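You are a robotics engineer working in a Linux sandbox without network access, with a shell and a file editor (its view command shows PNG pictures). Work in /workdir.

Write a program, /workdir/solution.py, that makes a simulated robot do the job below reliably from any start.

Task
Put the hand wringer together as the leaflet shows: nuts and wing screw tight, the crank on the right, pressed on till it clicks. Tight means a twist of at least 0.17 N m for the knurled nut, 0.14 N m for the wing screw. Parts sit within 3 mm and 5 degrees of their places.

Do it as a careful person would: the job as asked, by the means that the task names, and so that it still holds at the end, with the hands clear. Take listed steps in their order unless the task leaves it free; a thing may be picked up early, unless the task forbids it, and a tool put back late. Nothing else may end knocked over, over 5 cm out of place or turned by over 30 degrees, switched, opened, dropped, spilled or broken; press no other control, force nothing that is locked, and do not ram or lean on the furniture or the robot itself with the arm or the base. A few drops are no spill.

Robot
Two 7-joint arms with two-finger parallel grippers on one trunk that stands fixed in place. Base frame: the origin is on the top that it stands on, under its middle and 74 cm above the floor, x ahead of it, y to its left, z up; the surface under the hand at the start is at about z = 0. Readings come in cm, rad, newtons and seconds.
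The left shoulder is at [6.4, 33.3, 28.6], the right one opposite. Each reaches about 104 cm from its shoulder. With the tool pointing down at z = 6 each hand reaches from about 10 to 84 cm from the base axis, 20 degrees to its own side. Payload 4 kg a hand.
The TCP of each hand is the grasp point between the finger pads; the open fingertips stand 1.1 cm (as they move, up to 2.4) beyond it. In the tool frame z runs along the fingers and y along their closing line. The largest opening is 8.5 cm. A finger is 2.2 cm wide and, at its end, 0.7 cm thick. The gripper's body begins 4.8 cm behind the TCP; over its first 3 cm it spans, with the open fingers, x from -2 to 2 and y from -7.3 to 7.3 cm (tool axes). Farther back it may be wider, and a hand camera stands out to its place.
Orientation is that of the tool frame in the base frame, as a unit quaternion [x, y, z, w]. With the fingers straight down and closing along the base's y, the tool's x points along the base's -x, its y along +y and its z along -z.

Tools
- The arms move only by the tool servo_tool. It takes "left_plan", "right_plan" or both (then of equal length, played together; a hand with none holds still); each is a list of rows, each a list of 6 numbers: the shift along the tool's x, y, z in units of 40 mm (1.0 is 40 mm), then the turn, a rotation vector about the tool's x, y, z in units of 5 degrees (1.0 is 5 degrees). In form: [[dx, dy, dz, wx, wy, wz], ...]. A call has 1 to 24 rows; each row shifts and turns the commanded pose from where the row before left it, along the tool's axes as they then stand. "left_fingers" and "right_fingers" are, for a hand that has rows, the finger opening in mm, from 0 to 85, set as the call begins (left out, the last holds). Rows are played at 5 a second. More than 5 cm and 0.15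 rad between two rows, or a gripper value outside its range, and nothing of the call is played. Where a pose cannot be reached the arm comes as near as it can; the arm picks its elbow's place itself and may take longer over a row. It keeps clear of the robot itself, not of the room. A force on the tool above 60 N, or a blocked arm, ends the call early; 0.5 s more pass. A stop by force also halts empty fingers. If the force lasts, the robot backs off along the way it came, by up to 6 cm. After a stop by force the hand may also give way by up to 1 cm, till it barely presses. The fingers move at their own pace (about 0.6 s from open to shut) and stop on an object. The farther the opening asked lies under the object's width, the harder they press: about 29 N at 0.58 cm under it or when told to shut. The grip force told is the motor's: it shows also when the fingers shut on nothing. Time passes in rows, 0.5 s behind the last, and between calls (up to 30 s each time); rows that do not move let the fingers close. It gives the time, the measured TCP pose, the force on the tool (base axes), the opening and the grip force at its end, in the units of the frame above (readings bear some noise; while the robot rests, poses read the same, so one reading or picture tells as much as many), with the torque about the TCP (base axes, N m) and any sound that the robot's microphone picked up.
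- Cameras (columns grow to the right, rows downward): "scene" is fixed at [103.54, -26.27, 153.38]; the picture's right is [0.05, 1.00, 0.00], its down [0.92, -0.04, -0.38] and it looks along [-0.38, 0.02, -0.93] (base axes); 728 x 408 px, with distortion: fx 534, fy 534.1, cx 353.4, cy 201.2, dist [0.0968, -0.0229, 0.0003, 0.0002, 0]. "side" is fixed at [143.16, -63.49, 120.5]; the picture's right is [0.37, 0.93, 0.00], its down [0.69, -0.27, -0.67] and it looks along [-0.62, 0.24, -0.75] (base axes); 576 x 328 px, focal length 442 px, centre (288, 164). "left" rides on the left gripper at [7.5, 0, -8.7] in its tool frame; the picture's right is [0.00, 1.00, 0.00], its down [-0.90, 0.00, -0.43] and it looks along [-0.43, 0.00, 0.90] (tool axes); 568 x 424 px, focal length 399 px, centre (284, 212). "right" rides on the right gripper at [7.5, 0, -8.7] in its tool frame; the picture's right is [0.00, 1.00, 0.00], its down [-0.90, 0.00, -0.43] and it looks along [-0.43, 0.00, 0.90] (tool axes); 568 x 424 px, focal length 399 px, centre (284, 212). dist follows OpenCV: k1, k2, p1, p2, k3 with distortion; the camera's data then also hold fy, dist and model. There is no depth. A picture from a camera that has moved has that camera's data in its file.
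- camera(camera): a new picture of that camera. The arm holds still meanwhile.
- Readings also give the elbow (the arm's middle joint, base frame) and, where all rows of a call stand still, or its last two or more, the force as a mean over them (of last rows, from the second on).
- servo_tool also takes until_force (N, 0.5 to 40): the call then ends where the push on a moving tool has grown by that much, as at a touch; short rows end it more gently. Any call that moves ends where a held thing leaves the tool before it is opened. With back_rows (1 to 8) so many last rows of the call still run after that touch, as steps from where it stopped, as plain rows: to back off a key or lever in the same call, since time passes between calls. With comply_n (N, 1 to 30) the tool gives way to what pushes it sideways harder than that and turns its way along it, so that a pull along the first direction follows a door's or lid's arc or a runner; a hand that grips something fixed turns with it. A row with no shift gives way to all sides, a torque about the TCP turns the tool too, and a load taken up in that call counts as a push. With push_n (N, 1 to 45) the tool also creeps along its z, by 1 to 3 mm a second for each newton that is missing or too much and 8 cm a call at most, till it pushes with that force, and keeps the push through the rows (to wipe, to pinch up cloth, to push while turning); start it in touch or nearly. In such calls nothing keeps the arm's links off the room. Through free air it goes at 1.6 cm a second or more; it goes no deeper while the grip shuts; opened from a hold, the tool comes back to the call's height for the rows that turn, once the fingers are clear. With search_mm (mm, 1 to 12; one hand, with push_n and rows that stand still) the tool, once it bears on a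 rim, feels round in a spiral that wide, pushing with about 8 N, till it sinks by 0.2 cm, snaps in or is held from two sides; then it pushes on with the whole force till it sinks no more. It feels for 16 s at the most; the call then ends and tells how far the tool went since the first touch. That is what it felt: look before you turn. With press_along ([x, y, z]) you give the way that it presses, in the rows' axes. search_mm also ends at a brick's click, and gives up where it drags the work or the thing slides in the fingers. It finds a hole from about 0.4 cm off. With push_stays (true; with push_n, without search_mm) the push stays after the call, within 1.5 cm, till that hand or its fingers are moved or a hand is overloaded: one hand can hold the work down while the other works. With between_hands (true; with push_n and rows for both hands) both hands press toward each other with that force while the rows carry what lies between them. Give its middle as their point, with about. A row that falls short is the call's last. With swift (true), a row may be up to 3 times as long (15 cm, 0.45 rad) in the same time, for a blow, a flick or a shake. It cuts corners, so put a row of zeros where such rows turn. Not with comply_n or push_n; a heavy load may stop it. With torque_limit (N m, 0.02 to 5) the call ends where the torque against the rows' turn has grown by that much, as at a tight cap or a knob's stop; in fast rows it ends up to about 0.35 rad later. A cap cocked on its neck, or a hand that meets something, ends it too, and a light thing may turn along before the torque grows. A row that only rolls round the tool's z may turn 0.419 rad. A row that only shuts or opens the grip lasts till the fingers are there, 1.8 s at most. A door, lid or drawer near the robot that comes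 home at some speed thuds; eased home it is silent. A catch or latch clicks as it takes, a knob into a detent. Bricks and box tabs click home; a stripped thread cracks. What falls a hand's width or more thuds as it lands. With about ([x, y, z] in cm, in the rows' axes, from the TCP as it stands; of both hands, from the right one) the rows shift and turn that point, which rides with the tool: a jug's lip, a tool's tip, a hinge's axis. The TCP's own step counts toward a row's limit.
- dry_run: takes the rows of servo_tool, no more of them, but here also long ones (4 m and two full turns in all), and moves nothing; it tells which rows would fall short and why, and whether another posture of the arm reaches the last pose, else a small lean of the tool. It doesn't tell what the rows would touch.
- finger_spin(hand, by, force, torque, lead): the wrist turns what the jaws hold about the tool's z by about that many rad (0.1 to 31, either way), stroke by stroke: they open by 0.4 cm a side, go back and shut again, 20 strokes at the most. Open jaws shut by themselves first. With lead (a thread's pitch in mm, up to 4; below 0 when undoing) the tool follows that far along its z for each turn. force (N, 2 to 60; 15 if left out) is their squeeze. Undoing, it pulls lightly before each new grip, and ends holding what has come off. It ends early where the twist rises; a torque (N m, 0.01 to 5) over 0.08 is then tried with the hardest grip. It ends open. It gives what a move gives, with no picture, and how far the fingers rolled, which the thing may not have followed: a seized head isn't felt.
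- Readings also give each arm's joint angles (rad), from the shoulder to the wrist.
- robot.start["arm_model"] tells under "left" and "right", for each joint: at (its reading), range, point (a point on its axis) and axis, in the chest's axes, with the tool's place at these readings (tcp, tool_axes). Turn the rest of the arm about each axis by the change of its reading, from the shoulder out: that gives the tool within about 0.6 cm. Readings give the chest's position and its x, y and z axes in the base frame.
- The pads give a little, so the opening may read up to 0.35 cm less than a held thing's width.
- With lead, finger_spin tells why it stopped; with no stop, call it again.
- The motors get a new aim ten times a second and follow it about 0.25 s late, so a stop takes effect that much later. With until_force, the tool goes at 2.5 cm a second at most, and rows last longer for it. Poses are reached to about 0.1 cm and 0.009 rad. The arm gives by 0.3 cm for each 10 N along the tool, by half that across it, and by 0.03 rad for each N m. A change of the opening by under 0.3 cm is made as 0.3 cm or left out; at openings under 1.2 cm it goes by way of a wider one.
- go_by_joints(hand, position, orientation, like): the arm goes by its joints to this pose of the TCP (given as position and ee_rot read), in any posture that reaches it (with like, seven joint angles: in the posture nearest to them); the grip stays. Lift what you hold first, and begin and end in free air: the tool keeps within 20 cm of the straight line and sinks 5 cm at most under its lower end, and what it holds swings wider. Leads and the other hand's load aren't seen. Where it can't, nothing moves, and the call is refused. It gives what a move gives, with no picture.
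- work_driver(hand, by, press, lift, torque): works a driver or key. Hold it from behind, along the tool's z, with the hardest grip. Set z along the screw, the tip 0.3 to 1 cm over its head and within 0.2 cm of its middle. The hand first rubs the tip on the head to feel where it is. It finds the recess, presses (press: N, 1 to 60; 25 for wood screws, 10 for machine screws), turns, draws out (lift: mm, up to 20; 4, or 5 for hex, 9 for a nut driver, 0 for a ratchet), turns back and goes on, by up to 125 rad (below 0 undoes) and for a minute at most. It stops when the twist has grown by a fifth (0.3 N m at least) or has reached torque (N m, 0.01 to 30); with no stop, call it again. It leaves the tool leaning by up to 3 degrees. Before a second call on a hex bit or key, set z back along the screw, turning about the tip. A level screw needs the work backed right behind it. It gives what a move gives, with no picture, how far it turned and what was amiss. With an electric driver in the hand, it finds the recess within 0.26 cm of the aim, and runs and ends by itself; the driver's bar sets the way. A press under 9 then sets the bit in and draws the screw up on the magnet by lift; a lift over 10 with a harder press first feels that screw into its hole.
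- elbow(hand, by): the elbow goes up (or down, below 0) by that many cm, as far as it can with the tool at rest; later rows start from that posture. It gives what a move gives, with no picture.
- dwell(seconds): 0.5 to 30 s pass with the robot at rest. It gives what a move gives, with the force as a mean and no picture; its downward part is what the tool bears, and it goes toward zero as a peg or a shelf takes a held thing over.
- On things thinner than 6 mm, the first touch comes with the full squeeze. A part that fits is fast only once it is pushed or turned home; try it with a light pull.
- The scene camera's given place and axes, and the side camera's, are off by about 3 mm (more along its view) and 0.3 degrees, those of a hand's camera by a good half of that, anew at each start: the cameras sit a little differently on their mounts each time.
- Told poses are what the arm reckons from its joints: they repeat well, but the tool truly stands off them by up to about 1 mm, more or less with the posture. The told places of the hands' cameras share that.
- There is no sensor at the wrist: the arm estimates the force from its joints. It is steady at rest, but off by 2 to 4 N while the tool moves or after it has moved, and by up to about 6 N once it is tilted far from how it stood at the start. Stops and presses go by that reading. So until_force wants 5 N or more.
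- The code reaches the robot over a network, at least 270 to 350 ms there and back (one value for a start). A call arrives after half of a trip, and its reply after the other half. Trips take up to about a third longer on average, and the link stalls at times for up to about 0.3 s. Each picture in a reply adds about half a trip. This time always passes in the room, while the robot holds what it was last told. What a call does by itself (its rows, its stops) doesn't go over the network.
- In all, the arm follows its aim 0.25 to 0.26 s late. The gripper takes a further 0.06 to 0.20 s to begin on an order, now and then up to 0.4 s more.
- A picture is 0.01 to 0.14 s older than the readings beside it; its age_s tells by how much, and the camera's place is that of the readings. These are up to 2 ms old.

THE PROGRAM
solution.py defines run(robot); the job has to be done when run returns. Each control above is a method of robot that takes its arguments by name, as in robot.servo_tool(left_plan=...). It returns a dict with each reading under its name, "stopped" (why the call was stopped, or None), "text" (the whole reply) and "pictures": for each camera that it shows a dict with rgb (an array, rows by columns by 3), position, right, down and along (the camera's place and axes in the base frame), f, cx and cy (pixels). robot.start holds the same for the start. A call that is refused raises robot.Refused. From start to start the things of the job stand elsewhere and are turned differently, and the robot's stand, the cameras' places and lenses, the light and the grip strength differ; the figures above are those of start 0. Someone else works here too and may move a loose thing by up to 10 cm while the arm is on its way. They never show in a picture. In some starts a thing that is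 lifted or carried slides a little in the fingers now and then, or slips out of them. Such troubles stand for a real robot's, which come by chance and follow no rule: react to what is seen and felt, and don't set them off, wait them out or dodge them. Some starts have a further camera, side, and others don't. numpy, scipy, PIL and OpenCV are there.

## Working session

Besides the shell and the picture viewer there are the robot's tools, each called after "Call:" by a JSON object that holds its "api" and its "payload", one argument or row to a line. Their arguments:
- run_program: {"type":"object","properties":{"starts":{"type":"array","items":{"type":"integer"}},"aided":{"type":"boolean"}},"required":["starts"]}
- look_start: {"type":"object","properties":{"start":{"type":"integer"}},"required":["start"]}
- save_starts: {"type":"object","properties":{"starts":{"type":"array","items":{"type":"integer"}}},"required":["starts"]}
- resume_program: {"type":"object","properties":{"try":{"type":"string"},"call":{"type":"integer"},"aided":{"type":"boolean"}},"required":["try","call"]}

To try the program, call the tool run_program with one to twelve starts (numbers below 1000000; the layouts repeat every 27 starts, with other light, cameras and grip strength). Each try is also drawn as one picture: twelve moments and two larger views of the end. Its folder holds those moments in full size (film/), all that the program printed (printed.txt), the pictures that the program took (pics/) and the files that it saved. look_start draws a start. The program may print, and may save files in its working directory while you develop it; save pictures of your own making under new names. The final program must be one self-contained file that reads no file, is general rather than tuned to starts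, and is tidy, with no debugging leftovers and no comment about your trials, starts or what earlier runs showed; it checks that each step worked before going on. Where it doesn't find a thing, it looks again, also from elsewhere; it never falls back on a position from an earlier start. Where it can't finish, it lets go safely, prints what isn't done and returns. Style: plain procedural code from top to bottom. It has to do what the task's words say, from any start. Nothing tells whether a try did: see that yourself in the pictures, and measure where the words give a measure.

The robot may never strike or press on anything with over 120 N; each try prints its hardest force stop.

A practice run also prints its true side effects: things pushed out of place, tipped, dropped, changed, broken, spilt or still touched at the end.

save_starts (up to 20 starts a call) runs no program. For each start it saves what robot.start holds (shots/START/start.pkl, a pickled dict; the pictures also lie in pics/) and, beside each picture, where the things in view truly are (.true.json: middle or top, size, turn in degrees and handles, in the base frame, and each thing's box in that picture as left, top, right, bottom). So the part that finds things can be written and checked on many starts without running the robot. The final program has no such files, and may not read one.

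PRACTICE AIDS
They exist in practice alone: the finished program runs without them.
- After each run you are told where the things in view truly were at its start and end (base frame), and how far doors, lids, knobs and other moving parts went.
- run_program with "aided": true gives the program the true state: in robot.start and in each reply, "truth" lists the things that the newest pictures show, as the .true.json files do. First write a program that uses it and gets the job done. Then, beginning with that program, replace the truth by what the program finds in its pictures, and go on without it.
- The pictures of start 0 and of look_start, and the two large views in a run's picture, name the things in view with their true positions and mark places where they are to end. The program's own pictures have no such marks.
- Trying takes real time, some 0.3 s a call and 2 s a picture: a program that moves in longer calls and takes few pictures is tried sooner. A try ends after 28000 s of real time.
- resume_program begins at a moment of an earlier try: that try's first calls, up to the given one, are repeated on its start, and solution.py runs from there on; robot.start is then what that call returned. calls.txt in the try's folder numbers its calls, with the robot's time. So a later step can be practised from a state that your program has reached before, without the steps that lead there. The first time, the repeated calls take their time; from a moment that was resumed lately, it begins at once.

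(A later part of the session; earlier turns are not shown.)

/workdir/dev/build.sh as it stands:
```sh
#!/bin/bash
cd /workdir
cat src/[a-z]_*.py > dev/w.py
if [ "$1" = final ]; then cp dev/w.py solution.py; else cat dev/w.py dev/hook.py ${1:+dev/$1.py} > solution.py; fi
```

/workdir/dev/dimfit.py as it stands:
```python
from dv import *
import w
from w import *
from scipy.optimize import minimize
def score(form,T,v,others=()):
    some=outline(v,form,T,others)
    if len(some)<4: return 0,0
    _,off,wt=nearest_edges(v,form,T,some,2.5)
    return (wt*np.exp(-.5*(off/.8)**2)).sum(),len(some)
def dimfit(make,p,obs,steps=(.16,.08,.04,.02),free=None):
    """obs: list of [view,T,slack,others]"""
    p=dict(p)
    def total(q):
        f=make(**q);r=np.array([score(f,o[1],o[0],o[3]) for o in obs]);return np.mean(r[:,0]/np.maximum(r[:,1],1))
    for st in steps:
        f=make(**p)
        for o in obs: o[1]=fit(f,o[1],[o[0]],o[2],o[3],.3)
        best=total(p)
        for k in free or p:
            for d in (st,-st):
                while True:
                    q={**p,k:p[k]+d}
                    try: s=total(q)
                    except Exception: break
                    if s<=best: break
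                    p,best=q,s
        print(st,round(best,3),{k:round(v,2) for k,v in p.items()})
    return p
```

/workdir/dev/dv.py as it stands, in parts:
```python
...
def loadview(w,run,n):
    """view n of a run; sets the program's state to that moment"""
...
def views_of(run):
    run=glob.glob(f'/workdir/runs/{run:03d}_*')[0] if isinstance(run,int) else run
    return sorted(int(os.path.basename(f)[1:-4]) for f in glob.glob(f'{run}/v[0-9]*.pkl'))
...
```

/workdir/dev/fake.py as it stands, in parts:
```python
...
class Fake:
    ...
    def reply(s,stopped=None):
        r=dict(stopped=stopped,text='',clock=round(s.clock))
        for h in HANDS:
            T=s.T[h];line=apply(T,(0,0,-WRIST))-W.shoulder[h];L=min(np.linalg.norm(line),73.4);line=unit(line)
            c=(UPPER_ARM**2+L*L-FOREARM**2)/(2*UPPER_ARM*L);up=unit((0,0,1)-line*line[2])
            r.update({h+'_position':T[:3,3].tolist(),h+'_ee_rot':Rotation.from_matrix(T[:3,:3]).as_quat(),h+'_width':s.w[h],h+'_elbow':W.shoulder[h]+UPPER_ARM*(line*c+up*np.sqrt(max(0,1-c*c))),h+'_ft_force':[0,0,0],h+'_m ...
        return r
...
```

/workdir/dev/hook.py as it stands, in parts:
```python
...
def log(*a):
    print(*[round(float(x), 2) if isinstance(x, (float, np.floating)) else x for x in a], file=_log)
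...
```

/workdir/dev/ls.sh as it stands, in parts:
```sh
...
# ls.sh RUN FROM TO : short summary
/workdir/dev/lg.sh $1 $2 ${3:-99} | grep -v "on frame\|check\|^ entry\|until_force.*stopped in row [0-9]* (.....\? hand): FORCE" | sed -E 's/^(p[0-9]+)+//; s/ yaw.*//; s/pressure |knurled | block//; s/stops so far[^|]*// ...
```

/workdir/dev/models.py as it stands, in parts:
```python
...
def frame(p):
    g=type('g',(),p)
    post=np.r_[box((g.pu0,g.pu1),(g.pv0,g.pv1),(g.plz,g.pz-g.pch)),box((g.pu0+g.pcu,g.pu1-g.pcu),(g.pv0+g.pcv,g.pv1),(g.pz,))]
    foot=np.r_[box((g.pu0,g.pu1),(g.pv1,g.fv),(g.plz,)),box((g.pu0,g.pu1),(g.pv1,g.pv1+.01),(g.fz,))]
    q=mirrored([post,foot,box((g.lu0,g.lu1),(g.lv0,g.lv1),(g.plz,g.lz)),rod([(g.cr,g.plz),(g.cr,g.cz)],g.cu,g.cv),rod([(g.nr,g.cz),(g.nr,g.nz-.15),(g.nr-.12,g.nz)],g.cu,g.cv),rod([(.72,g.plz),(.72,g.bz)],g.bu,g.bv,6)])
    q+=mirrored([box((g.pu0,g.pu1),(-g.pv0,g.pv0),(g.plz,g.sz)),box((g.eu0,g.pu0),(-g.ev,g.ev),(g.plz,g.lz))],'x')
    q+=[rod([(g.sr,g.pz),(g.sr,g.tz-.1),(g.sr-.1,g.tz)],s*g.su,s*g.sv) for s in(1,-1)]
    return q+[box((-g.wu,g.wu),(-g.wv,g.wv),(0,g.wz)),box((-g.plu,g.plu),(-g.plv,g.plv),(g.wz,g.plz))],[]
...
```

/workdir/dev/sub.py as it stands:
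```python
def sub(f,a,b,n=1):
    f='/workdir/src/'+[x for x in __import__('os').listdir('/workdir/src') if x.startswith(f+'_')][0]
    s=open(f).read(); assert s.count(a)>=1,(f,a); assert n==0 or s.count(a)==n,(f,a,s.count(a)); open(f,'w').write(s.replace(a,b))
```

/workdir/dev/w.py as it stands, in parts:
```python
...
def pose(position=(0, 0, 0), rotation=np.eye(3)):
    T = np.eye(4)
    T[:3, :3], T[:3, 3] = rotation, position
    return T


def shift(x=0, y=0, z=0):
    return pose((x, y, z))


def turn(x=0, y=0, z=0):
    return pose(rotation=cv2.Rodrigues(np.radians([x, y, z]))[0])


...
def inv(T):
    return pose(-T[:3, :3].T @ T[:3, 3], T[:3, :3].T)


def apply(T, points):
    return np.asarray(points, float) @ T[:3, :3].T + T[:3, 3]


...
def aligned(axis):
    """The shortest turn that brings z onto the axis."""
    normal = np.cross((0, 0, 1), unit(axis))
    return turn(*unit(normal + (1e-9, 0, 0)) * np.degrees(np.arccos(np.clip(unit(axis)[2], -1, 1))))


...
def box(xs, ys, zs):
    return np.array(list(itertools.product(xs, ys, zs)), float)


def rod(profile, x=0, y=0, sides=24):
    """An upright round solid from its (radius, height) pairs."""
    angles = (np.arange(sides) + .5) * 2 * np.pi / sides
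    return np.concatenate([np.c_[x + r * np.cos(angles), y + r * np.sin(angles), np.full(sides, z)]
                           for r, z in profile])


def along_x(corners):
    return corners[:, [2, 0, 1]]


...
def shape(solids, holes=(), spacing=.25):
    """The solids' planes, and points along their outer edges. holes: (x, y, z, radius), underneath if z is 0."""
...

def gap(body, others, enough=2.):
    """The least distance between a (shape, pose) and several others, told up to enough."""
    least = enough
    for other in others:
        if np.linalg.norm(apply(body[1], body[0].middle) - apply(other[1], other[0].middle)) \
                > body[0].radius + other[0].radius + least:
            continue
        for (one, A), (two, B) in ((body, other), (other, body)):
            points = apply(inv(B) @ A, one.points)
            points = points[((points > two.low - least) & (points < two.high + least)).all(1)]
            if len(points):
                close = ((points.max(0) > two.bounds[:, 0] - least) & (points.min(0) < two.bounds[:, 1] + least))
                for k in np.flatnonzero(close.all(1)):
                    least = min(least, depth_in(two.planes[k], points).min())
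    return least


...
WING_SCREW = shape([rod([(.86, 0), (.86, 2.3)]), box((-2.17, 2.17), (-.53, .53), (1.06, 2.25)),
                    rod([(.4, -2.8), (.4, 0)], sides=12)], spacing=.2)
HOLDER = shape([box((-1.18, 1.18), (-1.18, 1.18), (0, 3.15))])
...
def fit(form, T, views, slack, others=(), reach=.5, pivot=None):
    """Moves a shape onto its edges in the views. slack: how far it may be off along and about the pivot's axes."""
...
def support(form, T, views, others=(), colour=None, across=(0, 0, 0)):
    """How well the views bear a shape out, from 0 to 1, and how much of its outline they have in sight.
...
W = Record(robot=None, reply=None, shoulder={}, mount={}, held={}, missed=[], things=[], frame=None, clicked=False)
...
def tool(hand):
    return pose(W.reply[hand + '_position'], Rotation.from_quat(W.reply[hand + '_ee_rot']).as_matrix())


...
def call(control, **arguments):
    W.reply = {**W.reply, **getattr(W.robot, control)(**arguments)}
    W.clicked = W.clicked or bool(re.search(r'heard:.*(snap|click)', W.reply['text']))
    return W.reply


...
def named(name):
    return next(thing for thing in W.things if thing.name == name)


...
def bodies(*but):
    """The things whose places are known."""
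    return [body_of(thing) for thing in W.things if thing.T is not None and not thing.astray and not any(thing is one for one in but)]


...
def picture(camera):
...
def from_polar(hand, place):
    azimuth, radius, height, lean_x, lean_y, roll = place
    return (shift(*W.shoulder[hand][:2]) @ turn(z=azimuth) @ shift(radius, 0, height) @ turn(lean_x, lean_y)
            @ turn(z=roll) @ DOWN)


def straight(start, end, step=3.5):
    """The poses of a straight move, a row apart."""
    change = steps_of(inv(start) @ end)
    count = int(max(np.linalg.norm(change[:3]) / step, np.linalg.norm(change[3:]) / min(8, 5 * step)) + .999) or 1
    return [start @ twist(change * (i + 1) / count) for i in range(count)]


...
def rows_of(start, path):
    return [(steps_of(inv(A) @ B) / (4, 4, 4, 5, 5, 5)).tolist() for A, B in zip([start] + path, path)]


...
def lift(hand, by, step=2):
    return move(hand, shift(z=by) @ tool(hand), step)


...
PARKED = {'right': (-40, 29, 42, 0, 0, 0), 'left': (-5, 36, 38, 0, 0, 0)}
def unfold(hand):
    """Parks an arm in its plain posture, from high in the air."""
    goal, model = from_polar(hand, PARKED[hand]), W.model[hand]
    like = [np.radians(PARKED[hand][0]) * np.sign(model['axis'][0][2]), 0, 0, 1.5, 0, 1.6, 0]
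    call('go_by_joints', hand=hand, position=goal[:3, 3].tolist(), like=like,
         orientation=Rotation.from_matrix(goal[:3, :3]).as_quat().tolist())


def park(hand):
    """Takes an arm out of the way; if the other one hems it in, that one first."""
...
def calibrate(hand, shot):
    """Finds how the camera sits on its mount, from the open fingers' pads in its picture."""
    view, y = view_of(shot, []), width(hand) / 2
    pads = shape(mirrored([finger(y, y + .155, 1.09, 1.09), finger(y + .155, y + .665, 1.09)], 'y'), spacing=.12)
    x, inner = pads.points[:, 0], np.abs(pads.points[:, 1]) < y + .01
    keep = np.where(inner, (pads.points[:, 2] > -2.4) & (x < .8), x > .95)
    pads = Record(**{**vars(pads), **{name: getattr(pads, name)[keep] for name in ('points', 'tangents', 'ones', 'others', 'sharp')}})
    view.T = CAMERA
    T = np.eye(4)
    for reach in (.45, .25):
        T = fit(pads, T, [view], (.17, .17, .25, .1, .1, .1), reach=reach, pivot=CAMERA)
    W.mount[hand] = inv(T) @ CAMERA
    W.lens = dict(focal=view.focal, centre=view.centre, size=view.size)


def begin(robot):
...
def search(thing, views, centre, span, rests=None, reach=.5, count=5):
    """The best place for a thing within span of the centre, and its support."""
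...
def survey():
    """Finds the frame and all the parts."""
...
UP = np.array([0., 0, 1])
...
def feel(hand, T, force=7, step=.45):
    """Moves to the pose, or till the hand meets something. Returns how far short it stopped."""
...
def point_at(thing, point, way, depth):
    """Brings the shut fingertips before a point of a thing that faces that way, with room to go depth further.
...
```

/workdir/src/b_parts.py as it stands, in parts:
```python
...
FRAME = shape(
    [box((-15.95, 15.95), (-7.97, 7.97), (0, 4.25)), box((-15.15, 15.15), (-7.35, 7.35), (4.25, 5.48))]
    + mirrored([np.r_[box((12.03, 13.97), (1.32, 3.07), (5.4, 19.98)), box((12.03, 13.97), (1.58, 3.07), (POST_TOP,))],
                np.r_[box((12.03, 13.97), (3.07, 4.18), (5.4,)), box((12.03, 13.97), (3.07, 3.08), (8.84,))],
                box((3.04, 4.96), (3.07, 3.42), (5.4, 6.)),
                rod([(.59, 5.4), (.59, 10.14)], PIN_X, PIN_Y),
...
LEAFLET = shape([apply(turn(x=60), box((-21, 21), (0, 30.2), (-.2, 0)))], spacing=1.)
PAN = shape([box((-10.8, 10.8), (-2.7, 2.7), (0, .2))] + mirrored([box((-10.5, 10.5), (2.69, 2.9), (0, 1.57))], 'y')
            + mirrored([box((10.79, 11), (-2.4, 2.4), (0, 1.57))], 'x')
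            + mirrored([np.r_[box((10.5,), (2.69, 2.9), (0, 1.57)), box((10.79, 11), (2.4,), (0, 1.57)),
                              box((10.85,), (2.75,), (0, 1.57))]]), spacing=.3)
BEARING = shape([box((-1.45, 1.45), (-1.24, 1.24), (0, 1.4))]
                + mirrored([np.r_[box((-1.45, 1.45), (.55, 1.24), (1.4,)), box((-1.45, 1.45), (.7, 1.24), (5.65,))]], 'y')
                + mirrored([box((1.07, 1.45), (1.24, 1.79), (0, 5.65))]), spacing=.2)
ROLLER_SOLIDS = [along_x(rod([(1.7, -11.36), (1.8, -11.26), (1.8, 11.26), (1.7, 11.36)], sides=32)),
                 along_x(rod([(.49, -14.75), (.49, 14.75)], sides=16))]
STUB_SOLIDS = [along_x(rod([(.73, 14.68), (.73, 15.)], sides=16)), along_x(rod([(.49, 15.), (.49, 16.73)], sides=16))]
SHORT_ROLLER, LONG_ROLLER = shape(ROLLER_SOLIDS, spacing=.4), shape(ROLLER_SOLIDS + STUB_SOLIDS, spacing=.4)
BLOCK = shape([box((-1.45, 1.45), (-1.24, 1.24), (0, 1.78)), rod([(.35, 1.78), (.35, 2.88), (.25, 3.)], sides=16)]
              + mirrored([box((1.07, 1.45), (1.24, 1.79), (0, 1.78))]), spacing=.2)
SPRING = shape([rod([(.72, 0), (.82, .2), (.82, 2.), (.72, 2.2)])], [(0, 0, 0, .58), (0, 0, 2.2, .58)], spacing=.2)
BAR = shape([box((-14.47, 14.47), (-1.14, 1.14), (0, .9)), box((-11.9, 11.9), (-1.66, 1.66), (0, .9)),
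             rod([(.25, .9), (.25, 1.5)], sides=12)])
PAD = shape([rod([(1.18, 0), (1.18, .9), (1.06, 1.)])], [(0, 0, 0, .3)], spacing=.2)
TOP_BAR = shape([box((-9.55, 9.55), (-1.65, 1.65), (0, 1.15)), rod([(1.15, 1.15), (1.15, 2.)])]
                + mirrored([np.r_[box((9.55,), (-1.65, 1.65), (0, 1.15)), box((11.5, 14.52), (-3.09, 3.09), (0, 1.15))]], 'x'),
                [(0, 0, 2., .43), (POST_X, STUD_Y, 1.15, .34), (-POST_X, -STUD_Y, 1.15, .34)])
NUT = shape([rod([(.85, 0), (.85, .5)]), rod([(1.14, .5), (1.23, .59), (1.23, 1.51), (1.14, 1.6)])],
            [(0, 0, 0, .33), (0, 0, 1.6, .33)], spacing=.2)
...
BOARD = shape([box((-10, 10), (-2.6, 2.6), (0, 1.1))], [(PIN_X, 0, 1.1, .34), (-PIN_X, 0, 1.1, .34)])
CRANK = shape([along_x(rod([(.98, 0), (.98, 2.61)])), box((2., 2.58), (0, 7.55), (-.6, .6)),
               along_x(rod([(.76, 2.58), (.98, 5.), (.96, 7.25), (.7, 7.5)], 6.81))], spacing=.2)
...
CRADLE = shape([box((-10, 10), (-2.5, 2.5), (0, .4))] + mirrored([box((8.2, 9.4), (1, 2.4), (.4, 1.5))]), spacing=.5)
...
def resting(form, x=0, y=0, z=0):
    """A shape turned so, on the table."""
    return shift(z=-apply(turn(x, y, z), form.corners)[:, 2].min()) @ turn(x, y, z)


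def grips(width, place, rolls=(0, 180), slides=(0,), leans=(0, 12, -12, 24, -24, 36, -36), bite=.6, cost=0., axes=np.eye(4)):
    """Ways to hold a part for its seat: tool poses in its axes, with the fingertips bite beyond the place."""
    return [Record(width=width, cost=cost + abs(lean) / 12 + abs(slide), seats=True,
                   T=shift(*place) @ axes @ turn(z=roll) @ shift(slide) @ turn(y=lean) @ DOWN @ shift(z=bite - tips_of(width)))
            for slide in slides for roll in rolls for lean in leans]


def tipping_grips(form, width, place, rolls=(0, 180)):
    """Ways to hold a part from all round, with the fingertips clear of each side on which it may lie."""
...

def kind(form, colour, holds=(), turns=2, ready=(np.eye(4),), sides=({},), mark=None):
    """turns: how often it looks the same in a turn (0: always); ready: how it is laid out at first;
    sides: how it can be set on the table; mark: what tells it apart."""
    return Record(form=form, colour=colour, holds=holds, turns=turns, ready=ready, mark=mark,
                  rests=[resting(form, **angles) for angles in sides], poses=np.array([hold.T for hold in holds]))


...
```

View /workdir/v/a.png

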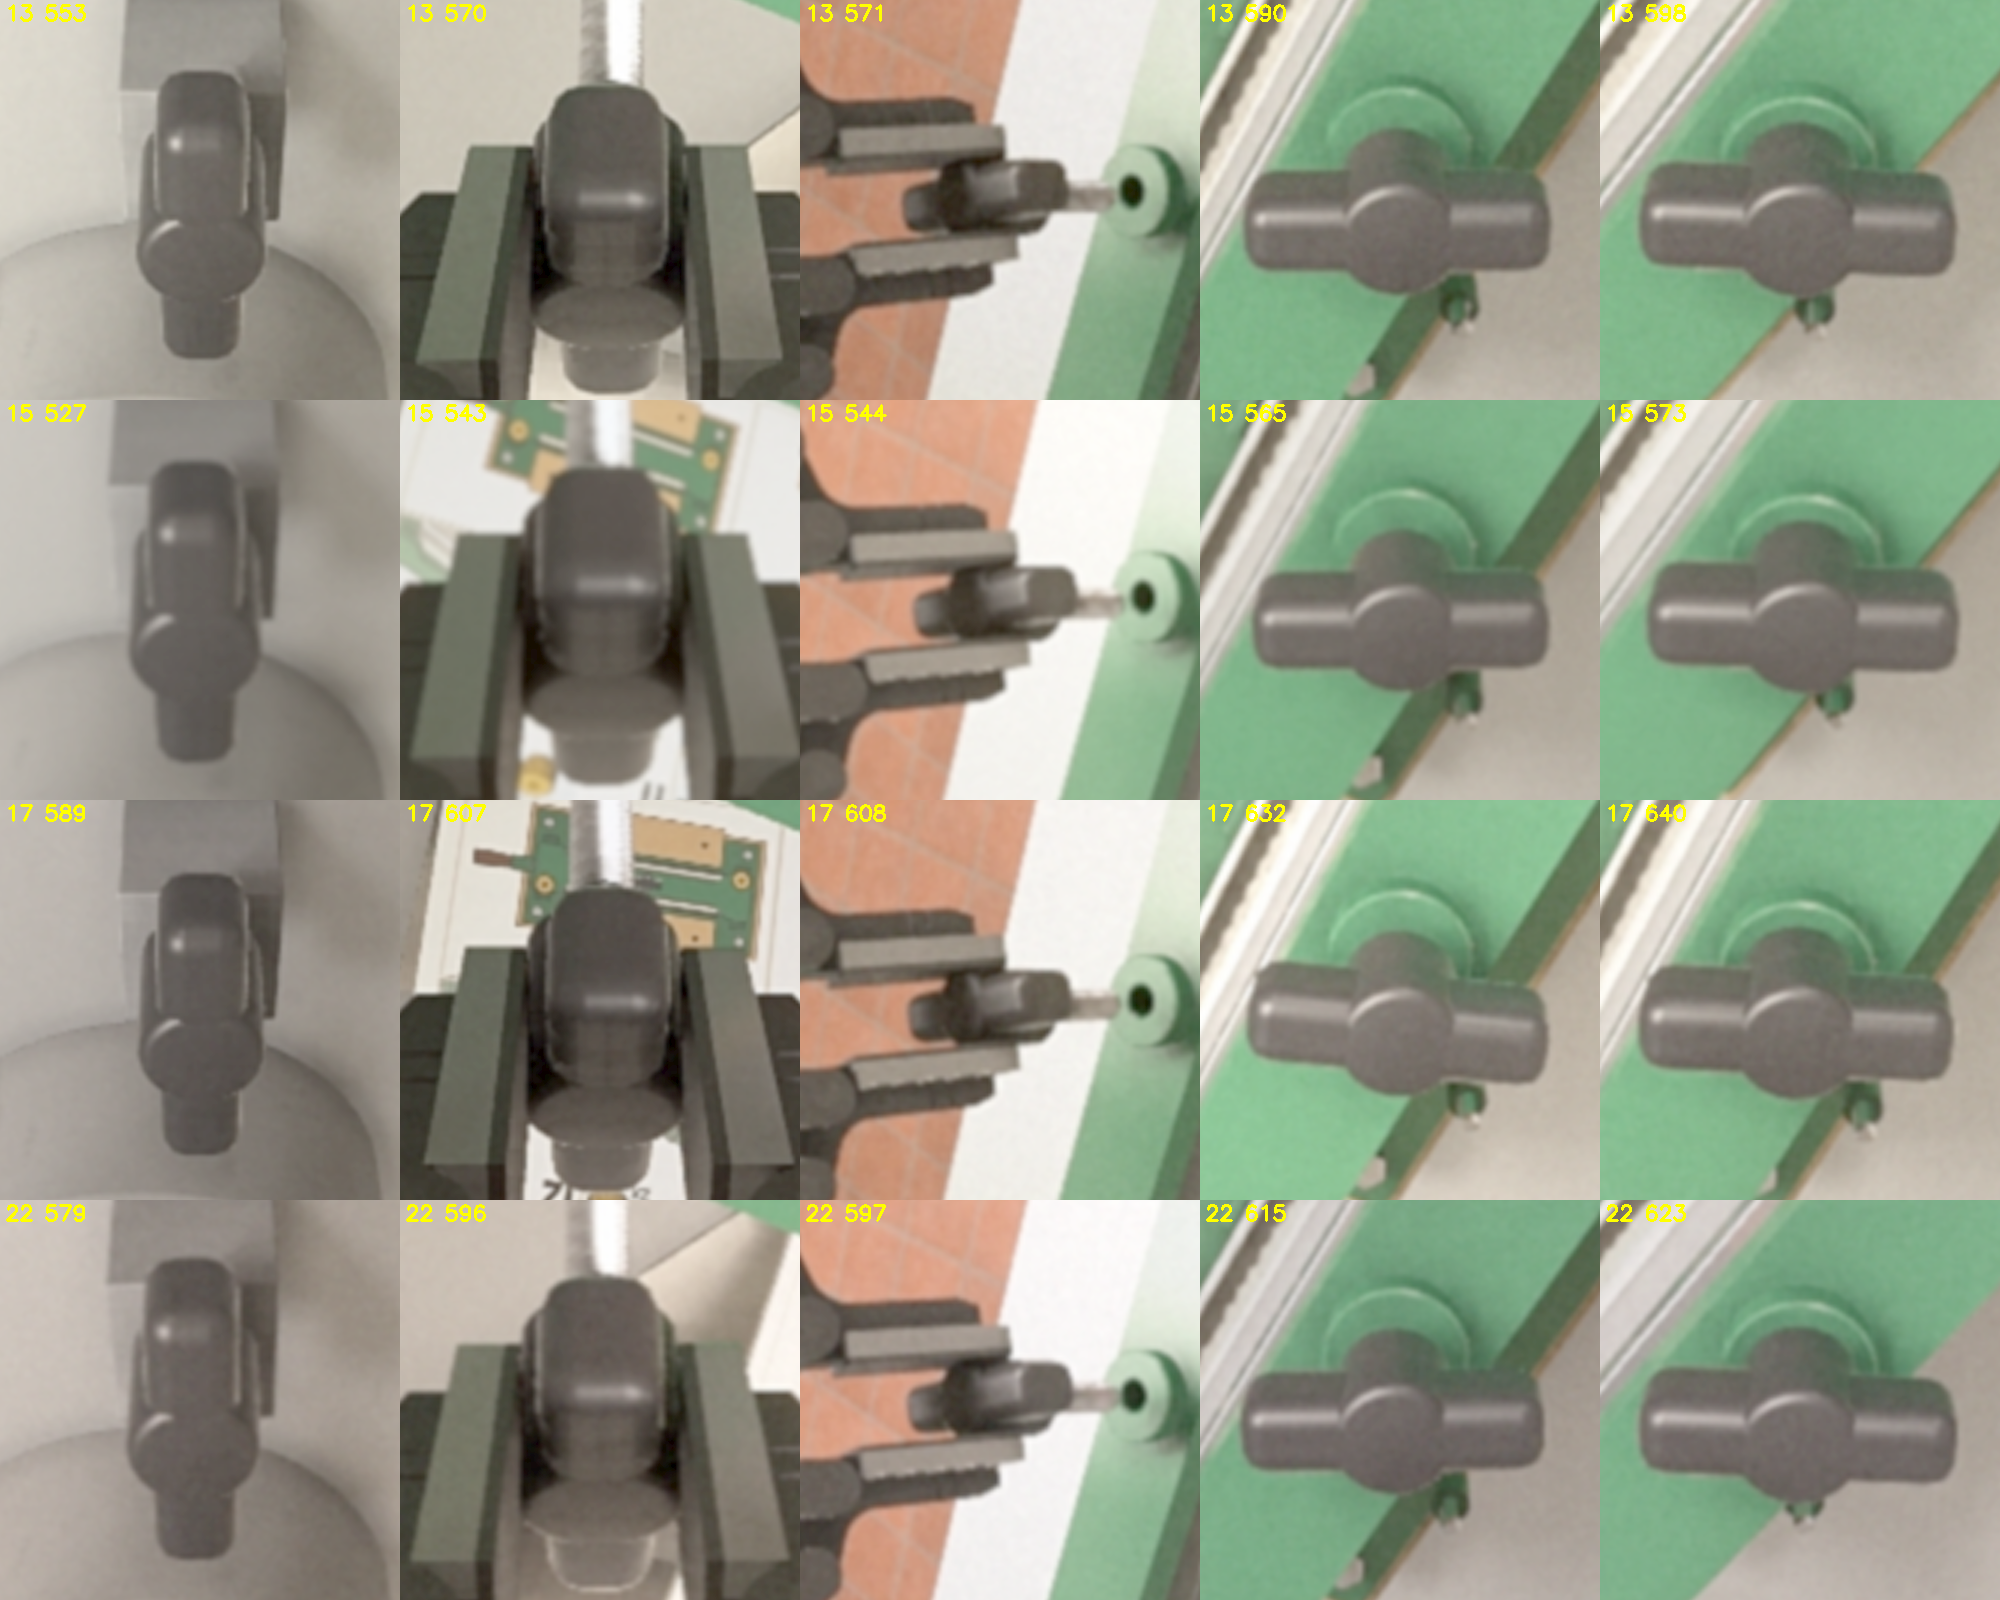

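```bash
cd /workdir/dev && cat > t_tmp.py <<'E'
from dimfit import *
import re
w.log=lambda *a:None
BALL=rod([(np.cos(a),np.sin(a)) for a in np.radians(np.arange(-75,76,30))],sides=12)
def make(r,h,s,t,z0,z1,c,e):
    return shape([rod([(r,0),(r,h-e),(r-e,h)]),(box((c-s,s-c),(c-t,t-c),(z0+c,z1-c))[:,None]+c/.933*BALL).reshape(-1,3),rod([(.4,-2.8),(.4,0)],sides=12)],spacing=.2)
obs=[]
for s in (13,15,17,22):
    run=f'/workdir/runs/026_start{s}'
    L=open(run+'/log.txt').read()
    a,b=[int(re.search(rf'===== {k} .*?call (\d+)',L).group(1)) for k in (14,15)]
    ns=[n for n in views_of(run) if a<n<=b]
    for n in ns[:1]+ns[2:3]+ns[-2:]:
        v=loadview(w,run,n); t=named('wing screw')
        obs.append([v,t.T,(.1,.1,.05,.3,.3,2),bodies(t)])
run='/workdir/runs/026_start21'
for n in (39,42,46):
    v=loadview(w,run,n);T=W.frame.T@shift(41.0,7.0,3.13)
    obs.append([v,T,(.1,.1,.05,.3,.3,2),[(HOLDER,shift(z=-3.13)@T)]])
p=dimfit(make,dict(r=.86,h=2.3,s=2.2,t=.56,z0=1.0,z1=2.25,c=.28,e=.1),obs,(.08,.04,.02))
f=make(**p);print(len(f.points))
for o in obs:
    T=fit(WING_SCREW,o[1],[o[0]],o[2],o[3],.3)
    print(o[0].n,round(support(WING_SCREW,T,[o[0]],o[3])[0],2),round(support(f,o[1],[o[0]],o[3])[0],2),end=' | ')
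E
python3 t_tmp.py
```

```text
0.08 0.482 {'r': 0.86, 'h': 2.38, 's': 2.12, 't': 0.56, 'z0': 0.84, 'z1': 2.25, 'c': 0.28, 'e': 0.1}
0.04 0.512 {'r': 0.86, 'h': 2.38, 's': 2.16, 't': 0.56, 'z0': 0.88, 'z1': 2.25, 'c': 0.28, 'e': 0.1}
0.02 0.521 {'r': 0.86, 'h': 2.38, 's': 2.14, 't': 0.56, 'z0': 0.84, 'z1': 2.25, 'c': 0.28, 'e': 0.1}
790
553 0.8 0.88 | 571 0.69 0.75 | 590 0.72 0.87 | 598 0.64 0.87 | 527 0.76 0.87 | 544 0.61 0.69 | 565 0.64 0.86 | 573 0.59 0.83 | 589 0.79 0.88 | 608 0.64 0.71 | 632 0.74 0.88 | 640 0.69 0.9 | 579 0.75 0.86 | 597 0.63 0.68 | 615 0.67 0.87 | 623 0.65 0.83 | 39 0.45 0.77 | 42 0.65 0.74 | 46 0.46 0.7 | 
```

```bash
cd /workdir/dev && python3 - <<'E'
from sub import sub
sub('b', """WING_SCREW = shape([rod([(.86, 0), (.86, 2.3)]), box((-2.17, 2.17), (-.53, .53), (1.06, 2.25)),
                    rod([(.4, -2.8), (.4, 0)], sides=12)], spacing=.2)""",
"""BALL = rod([(np.cos(angle), np.sin(angle)) for angle in np.radians(range(-75, 76, 30))], sides=12)
WING_SCREW = shape([rod([(.86, 0), (.86, 2.28), (.76, 2.38)]), rod([(.4, -2.8), (.4, 0)], sides=12),
                    (box((-1.87, 1.87), (-.28, .28), (1.14, 1.97))[:, None] + .3 * BALL).reshape(-1, 3)], spacing=.2)""")
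E
cat > x_f.py <<'E'
def run(robot):
    import traceback
    try:
        begin(robot); survey()
        def where(name):
            picture('scene')
            for t in W.reply['truth']:
                if t['name']==name: log('AT',name,apply(inv(W.frame.T),t['centre']).round(2),t['tilt'],t['yaw'])
        for name,point,way,force in (('pressure bar',(2,0,.9),(0,2,0),6),('feed board',(0,0,1.1),(-3,0,0),6),('top bar',(3,0,1.15),(-3,0,0),10),('drip pan',(0,0,.2),(3,0,0),4)):
            thing=named(name); where(name)
            hand,T=point_at(thing,apply(thing.T,point),UP,.3)
            feel(hand,pose(-.6*UP)@T,5,.3)
            path=straight(tool(hand),pose(W.frame.T[:3,:3]@way)@tool(hand),.4)
            call('servo_tool',**{hand+'_plan':rows_of(tool(hand),path)},push_n=force,press_along=(-UP@tool(hand)[:3,:3]).tolist())
            lift(hand,5); park(hand); where(name)
        hand='left'
        goal=from_polar(hand,PARKED[hand]); park(hand); log('Q',W.reply['left_joint angles'])
        for like,T in (([.2,.1,.1,1.5,-3,-1.5,3],goal@turn(z=-25)@turn(x=20)),([.2,.1,.1,1.5,-3,-1.5,-3],goal@turn(z=25)@turn(x=-20))):
            try:
                call('go_by_joints',hand=hand,position=T[:3,3].tolist(),like=like,orientation=Rotation.from_matrix(T[:3,:3]).as_quat().tolist())
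                log('Q',W.reply['left_joint angles'])
                unfold(hand); log('Q',W.reply['left_joint angles'])
            except robot.Refused as e: log('refused',e)
    except Exception as e:
        log('CRASH', ''.join(traceback.format_exc().splitlines(True)[-9:]))
E
./build.sh x_f
```

```text
(no output)
```

Call:
{"api": "run_program", "payload": {
  "starts": [21],
  "aided": true
}}

```text
start 21: the program ran to its end; ended at 169 s after 85 calls; force stops 0; side effects: none; picture: runs/027_start21/film.png
truly, at the start (base frame, cm): drip pan middle [32.7, 6.4, 0.8], turned 135.0 degrees; bearing block middle [17.4, -30.8, 2.8], turned 112.0 degrees; bearing block middle [20.7, -20.3, 2.8], turned 165.0 degrees; long roller middle [67.3, -40.2, 2.2], turned -135.0 degrees; short roller middle [42.6, -15.4, 2.2], turned -135.0 degrees; pressure block middle [25.6, -15.1, 1.5], turned 122.0 degrees; pressure block middle [18.6, -13.5, 1.5], turned 155.0 degrees; coil spring middle [15.8, -7.8, 1.1], turned 150.0 degrees; coil spring middle [9.0, -5.4, 1.1], turned 134.0 degrees; pressure bar middle [52.3, -13.3, 0.8], turned 137.0 degrees; thrust pad middle [27.0, -7.9, 0.5], turned 136.0 degrees; top bar middle [76.0, -36.0, 1.0], turned 131.0 degrees; feed board middle [62.6, -46.6, 0.6], turned 139.0 degrees; feed board middle [55.8, -53.0, 0.6], turned 133.0 degrees; knurled nut middle [7.0, -17.1, 0.8], turned 112.0 degrees; knurled nut middle [11.6, -9.3, 0.8], turned 141.0 degrees
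truly, at the end (base frame, cm): drip pan middle [32.7, 6.4, 0.8], turned 135.0 degrees; bearing block middle [17.4, -30.8, 2.8], turned 112.0 degrees; bearing block middle [20.7, -20.3, 2.8], turned 165.0 degrees; long roller middle [67.3, -40.2, 2.2], turned -135.0 degrees; short roller middle [42.6, -15.4, 2.2], turned -135.0 degrees; pressure block middle [25.6, -15.1, 1.5], turned 122.0 degrees; pressure block middle [18.6, -13.5, 1.5], turned 155.0 degrees; coil spring middle [15.8, -7.8, 1.1], turned 150.0 degrees; coil spring middle [9.0, -5.4, 1.1], turned 134.0 degrees; pressure bar middle [51.3, -14.5, 0.8], turned 144.0 degrees; thrust pad middle [27.0, -7.9, 0.5], turned 136.0 degrees; top bar middle [78.1, -38.0, 1.0], turned 131.0 degrees; feed board middle [62.6, -46.6, 0.6], turned 139.0 degrees; feed board middle [57.9, -55.1, 0.6], turned 133.0 degrees; knurled nut middle [7.0, -17.1, 0.8], turned 112.0 degrees; knurled nut middle [11.6, -9.3, 0.8], turned 141.0 degrees
```

```bash
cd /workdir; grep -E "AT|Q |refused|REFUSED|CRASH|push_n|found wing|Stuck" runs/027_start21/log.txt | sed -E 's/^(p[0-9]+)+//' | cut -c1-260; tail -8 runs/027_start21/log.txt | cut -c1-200
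```

```text
found wing screw 0.63 [40.94  6.99  3.12] [ 0.02  0.01 -0.33]
AT pressure bar [  3.57 -21.52   0.77] 0 137.0
#47 114.0 servo_tool {'right_plan': 5, 'push_n': 6, 'press_along': [0.26261558996155837, 0.0007164026182714667, 0.964900273953962]} [  5.49 -19.28   3.57] [ 179.93   14.9  -105.05] F[1.7, 1.5, 5.0] w0.0 g28.7 
AT pressure bar [  3.44 -19.96   0.77] 0 144.0
AT feed board [-27.23  -5.21   0.58] 0 139.0
AT feed board [-26.94   4.12   0.59] 0 133.0
#62 135.5 servo_tool {'right_plan': 8, 'push_n': 6, 'press_along': [-0.26046119043856897, -0.004074268901747509, 0.9654757213976123]} [-30.22   4.04   3.72] [ 179.76  -15.32 -149.88] F[-1.7, 1.6, 7.0] w0.0 g28.7 
AT feed board [-27.23  -5.21   0.58] 0 139.0
AT feed board [-29.91   4.13   0.59] 0 133.0
AT top bar [-29.24 -22.18   0.98] 0 131.0
#78 160.0 servo_tool {'right_plan': 8, 'push_n': 10, 'press_along': [-0.259838957930111, 0.0, 0.9656519641888551]} [-29.19 -22.82   3.8 ] [ 179.98  -15.28 -135.07] F[-4.9, 2.0, 9.8] w0.0 g29.1 
AT top bar [-32.14 -22.25   0.98] 0 131.0
AT drip pan [ 31.36 -21.62   0.77] 0 135.0
CRASH Traceback (most recent call last):
    raise Stuck(f'the {thing.name} cannot be reached for pressing')
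<run_path>.Stuck: the drip pan cannot be reached for pressing
CRASH Traceback (most recent call last):
  File "solution.py", line 1905, in run
    hand,T=point_at(thing,apply(thing.T,point),UP,.3)
           ~~~~~~~~^^^^^^^^^^^^^^^^^^^^^^^^^^^^^^^^^^
  File "solution.py", line 1700, in point_at
    raise Stuck(f'the {thing.name} cannot be reached for pressing')
<run_path>.Stuck: the drip pan cannot be reached for pressing
```

```bash
cd /workdir/dev && cat sub.py && cp -r ../src old/src_ctx6 && python3 - <<'E'
from sub import sub
# geometry
sub('a', '''def gap(body, others, enough=2.):''', '''def only(form, keep):
    """A shape with just some of its edge points."""
    return Record(**{**vars(form), **{name: getattr(form, name)[keep] for name in ('points', 'tangents', 'ones', 'others', 'sharp')}})


def gap(body, others, enough=2.):''')
sub('e', '''    keep = np.where(inner, (pads.points[:, 2] > -2.4) & (x < .8), x > .95)
    pads = Record(**{**vars(pads), **{name: getattr(pads, name)[keep] for name in ('points', 'tangents', 'ones', 'others', 'sharp')}})
''', '''    pads = only(pads, np.where(inner, (pads.points[:, 2] > -2.4) & (x < .8), x > .95))
''')
s=open('../src/b_parts.py').read()
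i=s.index('def kind(form')
s=s[:i]+'''def pinches(width, way, xs=(0,), ys=(0,), zs=(0,)):
    """Places where the fingers can close on a part that way."""
    return [(width, place, np.array(way)) for place in box(xs, ys, zs)]


def round_pinches(width, axis, **places):
    return [pinch for angle in range(0, 180, 15) for pinch in pinches(width, (aligned(axis) @ turn(z=angle))[:3, 0], **places)]


def kind(form, colour, holds=(), pinches=(), turns=2, ready=(np.eye(4),), sides=({},), twin=None, mark=None):
    """turns: how often it looks the same in a turn (0: always); ready: how it is laid out at first; sides: how it can
    lie on the table; twin: a turn that leaves its outline the same; mark: the edges that tell it from its twin."""
    if twin is not None and mark is None:
        holds = holds + [Record(**{**vars(hold), 'T': twin @ hold.T}) for hold in holds if hold.seats]
    return Record(form=form, colour=colour, holds=holds, pinches=pinches, turns=turns, ready=ready, twin=twin,
                  mark=None if mark is None else only(form, mark), rests=[resting(form, **angles) for angles in sides],
                  poses=np.array([hold.T for hold in holds]))


def round_kind(form, colour, width, height, **options):
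    holds = grips(width, (0, 0, height), ALL_ROUND, (0, .45, -.45)) + tipping_grips(form, width, form.middle, ALL_ROUND)
    places = round_pinches(width, Z, zs=[form.middle[2]]) + pinches(form.high[2], Z, zs=[form.middle[2]])
    return kind(form, colour, holds, places, 0, **{'sides': ({}, dict(y=90)), **options})


def slide_kind(form, colour, height, aside, middle, heights):
    holds = (grips(2.9, (0, 0, height), ACROSS) + grips(3.58, (0, 0, aside), slides=(1, -1), cost=2)
             + tipping_grips(form, 2.9, (0, 0, middle), ACROSS) + tipping_grips(form, 3.58, (0, 0, middle)))
    places = (pinches(2.9, X, zs=heights) + pinches(3.58, Y, (-1.1, 1.1), zs=heights)
              + pinches(form.high[2], Z, zs=[form.middle[2]]))
    return kind(form, colour, holds, places, sides=({}, dict(x=90), dict(y=90), dict(x=180)))


X, Y, Z = np.eye(3)
ACROSS, ALL_ROUND, ALONG = (90, 270), range(0, 360, 15), np.arange(-8.4, 8.5, 2.8)
KINDS = {
    'frame': kind(FRAME, 'green'),
    'leaflet': kind(LEAFLET, 'print', turns=1, ready=[shift(z=.6)]),
    'cradle': kind(CRADLE, 'black'),
    'holder': kind(HOLDER, 'black'),
    'top bar': kind(TOP_BAR, 'green', grips(3.3, (0, 0, .85)),
                    pinches(3.3, Y, ALONG, zs=[.6]) + pinches(1.15, Z, (-3, 3), zs=[.58])),
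    'feed board': kind(BOARD, 'wood', grips(5.2, (0, 0, .85)),
                       pinches(5.2, Y, ALONG, zs=[.55]) + pinches(1.1, Z, (-3, 0, 3), (-1.5, 1.5), [.55])),
    'long roller': kind(LONG_ROLLER, 'pale', grips(3.6, (0, 0, 0), bite=1.1), round_pinches(3.6, X, xs=ALONG), 1,
                        [shift(z=2.2)], twin=turn(z=180), mark=LONG_ROLLER.points[:, 0] > 14.6),
    'short roller': kind(SHORT_ROLLER, 'pale', grips(3.6, (0, 0, 0), slides=(0, 1.3, -1.3), bite=1.1),
                         round_pinches(3.6, X, xs=ALONG), ready=[shift(z=2.2)]),
    'drip pan': kind(PAN, 'pale', grips(5.8, (0, 0, 1.)),
                     pinches(5.8, Y, ALONG, zs=[.8]) + pinches(.2, Y, ALONG, (-2.8, 2.8), [1.])),
    'pressure bar': kind(BAR, 'pale', grips(3.35, (0, 0, .8)),
                         pinches(3.35, Y, ALONG, zs=[.45]) + pinches(.9, Z, (-2.2, 2.2), zs=[.45])),
    'crank': kind(CRANK, 'green', [hold for y in (3., 3.8) for hold in grips(
        .58, (2.29, y, 0), leans=(0, 14, -14, 22, -22), bite=.35, cost=y / 3, axes=turn(x=180) @ turn(z=90))],
        pinches(.58, X, [2.29], (2.6, 4.2)) + pinches(1.2, Z, [2.29], [3.4]) + round_pinches(1.96, X, xs=[1.])
        + round_pinches(1.95, X, xs=[5.8], ys=[6.81]), 1, [resting(CRANK), resting(CRANK, x=180)], (dict(x=180),)),
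    'pressure block': slide_kind(BLOCK, 'red', 1.1, 1.1, .9, [.9]),
    'spring': round_kind(SPRING, 'blue', 1.7, 1.6, twin=shift(z=2.2) @ turn(x=180)),
    'thrust pad': round_kind(PAD, 'orange', 2.35, .85, twin=shift(z=1) @ turn(x=180),
                             mark=np.linalg.norm(PAD.points, axis=1) < .5),
    'knurled nut': round_kind(NUT, 'brass', 2.46, 1.1, sides=({}, dict(y=90), dict(x=180))),
    'bearing block': slide_kind(BEARING, 'black', 4.95, 4.5, 2.8, (.9, 2.8, 4.7)),
    'wing screw': kind(WING_SCREW, 'black', grips(1.72, (0, 0, 1.5))
                       + grips(4.4, (0, 0, 1.7), ACROSS, leans=range(-48, 49, 12), cost=1),
                       pinches(1.72, Y, zs=[1.2]) + pinches(4.35, X, zs=[1.55]) + round_pinches(.8, Z, zs=[-1.5]),
                       2, [shift(z=3.15)], (dict(x=90),)),
}
PAIRS = ('feed board', 'pressure block', 'spring', 'knurled nut', 'bearing block')
STANDS = {'long roller': 'cradle', 'short roller': 'cradle', 'wing screw': 'holder'}


'''
open('../src/b_parts.py','w').write(s)
sub('b', '''STUB_SOLIDS = [along_x(rod([(.73, 14.68), (.73, 15.)], sides=16)), along_x(rod([(.49, 15.), (.49, 16.73)], sides=16))]
SHORT_ROLLER, LONG_ROLLER = shape(ROLLER_SOLIDS, spacing=.4), shape(ROLLER_SOLIDS + STUB_SOLIDS, spacing=.4)
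''','''SHORT_ROLLER = shape(ROLLER_SOLIDS, spacing=.4)
LONG_ROLLER = shape(ROLLER_SOLIDS + [along_x(rod([(.73, 14.68), (.73, 15.)], sides=16)),
                                     along_x(rod([(.49, 15.), (.49, 16.73)], sides=16))], spacing=.4)
''')
E
grep -n "mark" ../src/*.py | grep -v marks | cut -c1-170
```

```text
def sub(f,a,b,n=1):
    f='/workdir/src/'+[x for x in __import__('os').listdir('/workdir/src') if x.startswith(f+'_')][0]
    s=open(f).read(); assert s.count(a)>=1,(f,a); assert n==0 or s.count(a)==n,(f,a,s.count(a)); open(f,'w').write(s.replace(a,b))
../src/b_parts.py:125:def kind(form, colour, holds=(), pinches=(), turns=2, ready=(np.eye(4),), sides=({},), twin=None, mark=None):
../src/b_parts.py:127:    lie on the table; twin: a turn that leaves its outline the same; mark: the edges that tell it from its twin."""
../src/b_parts.py:128:    if twin is not None and mark is None:
../src/b_parts.py:131:                  mark=None if mark is None else only(form, mark), rests=[resting(form, **angles) for angles in sides],
../src/b_parts.py:161:                        [shift(z=2.2)], twin=turn(z=180), mark=LONG_ROLLER.points[:, 0] > 14.6),
../src/b_parts.py:175:                             mark=np.linalg.norm(PAD.points, axis=1) < .5),
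../src/e_knowing.py:46:            for way in (0, 180) if sort.mark else (0,):
../src/e_knowing.py:48:                if sort.mark:
../src/e_knowing.py:49:                    score *= .6 + .5 * support(sort.mark, found, views, others)[0]
```

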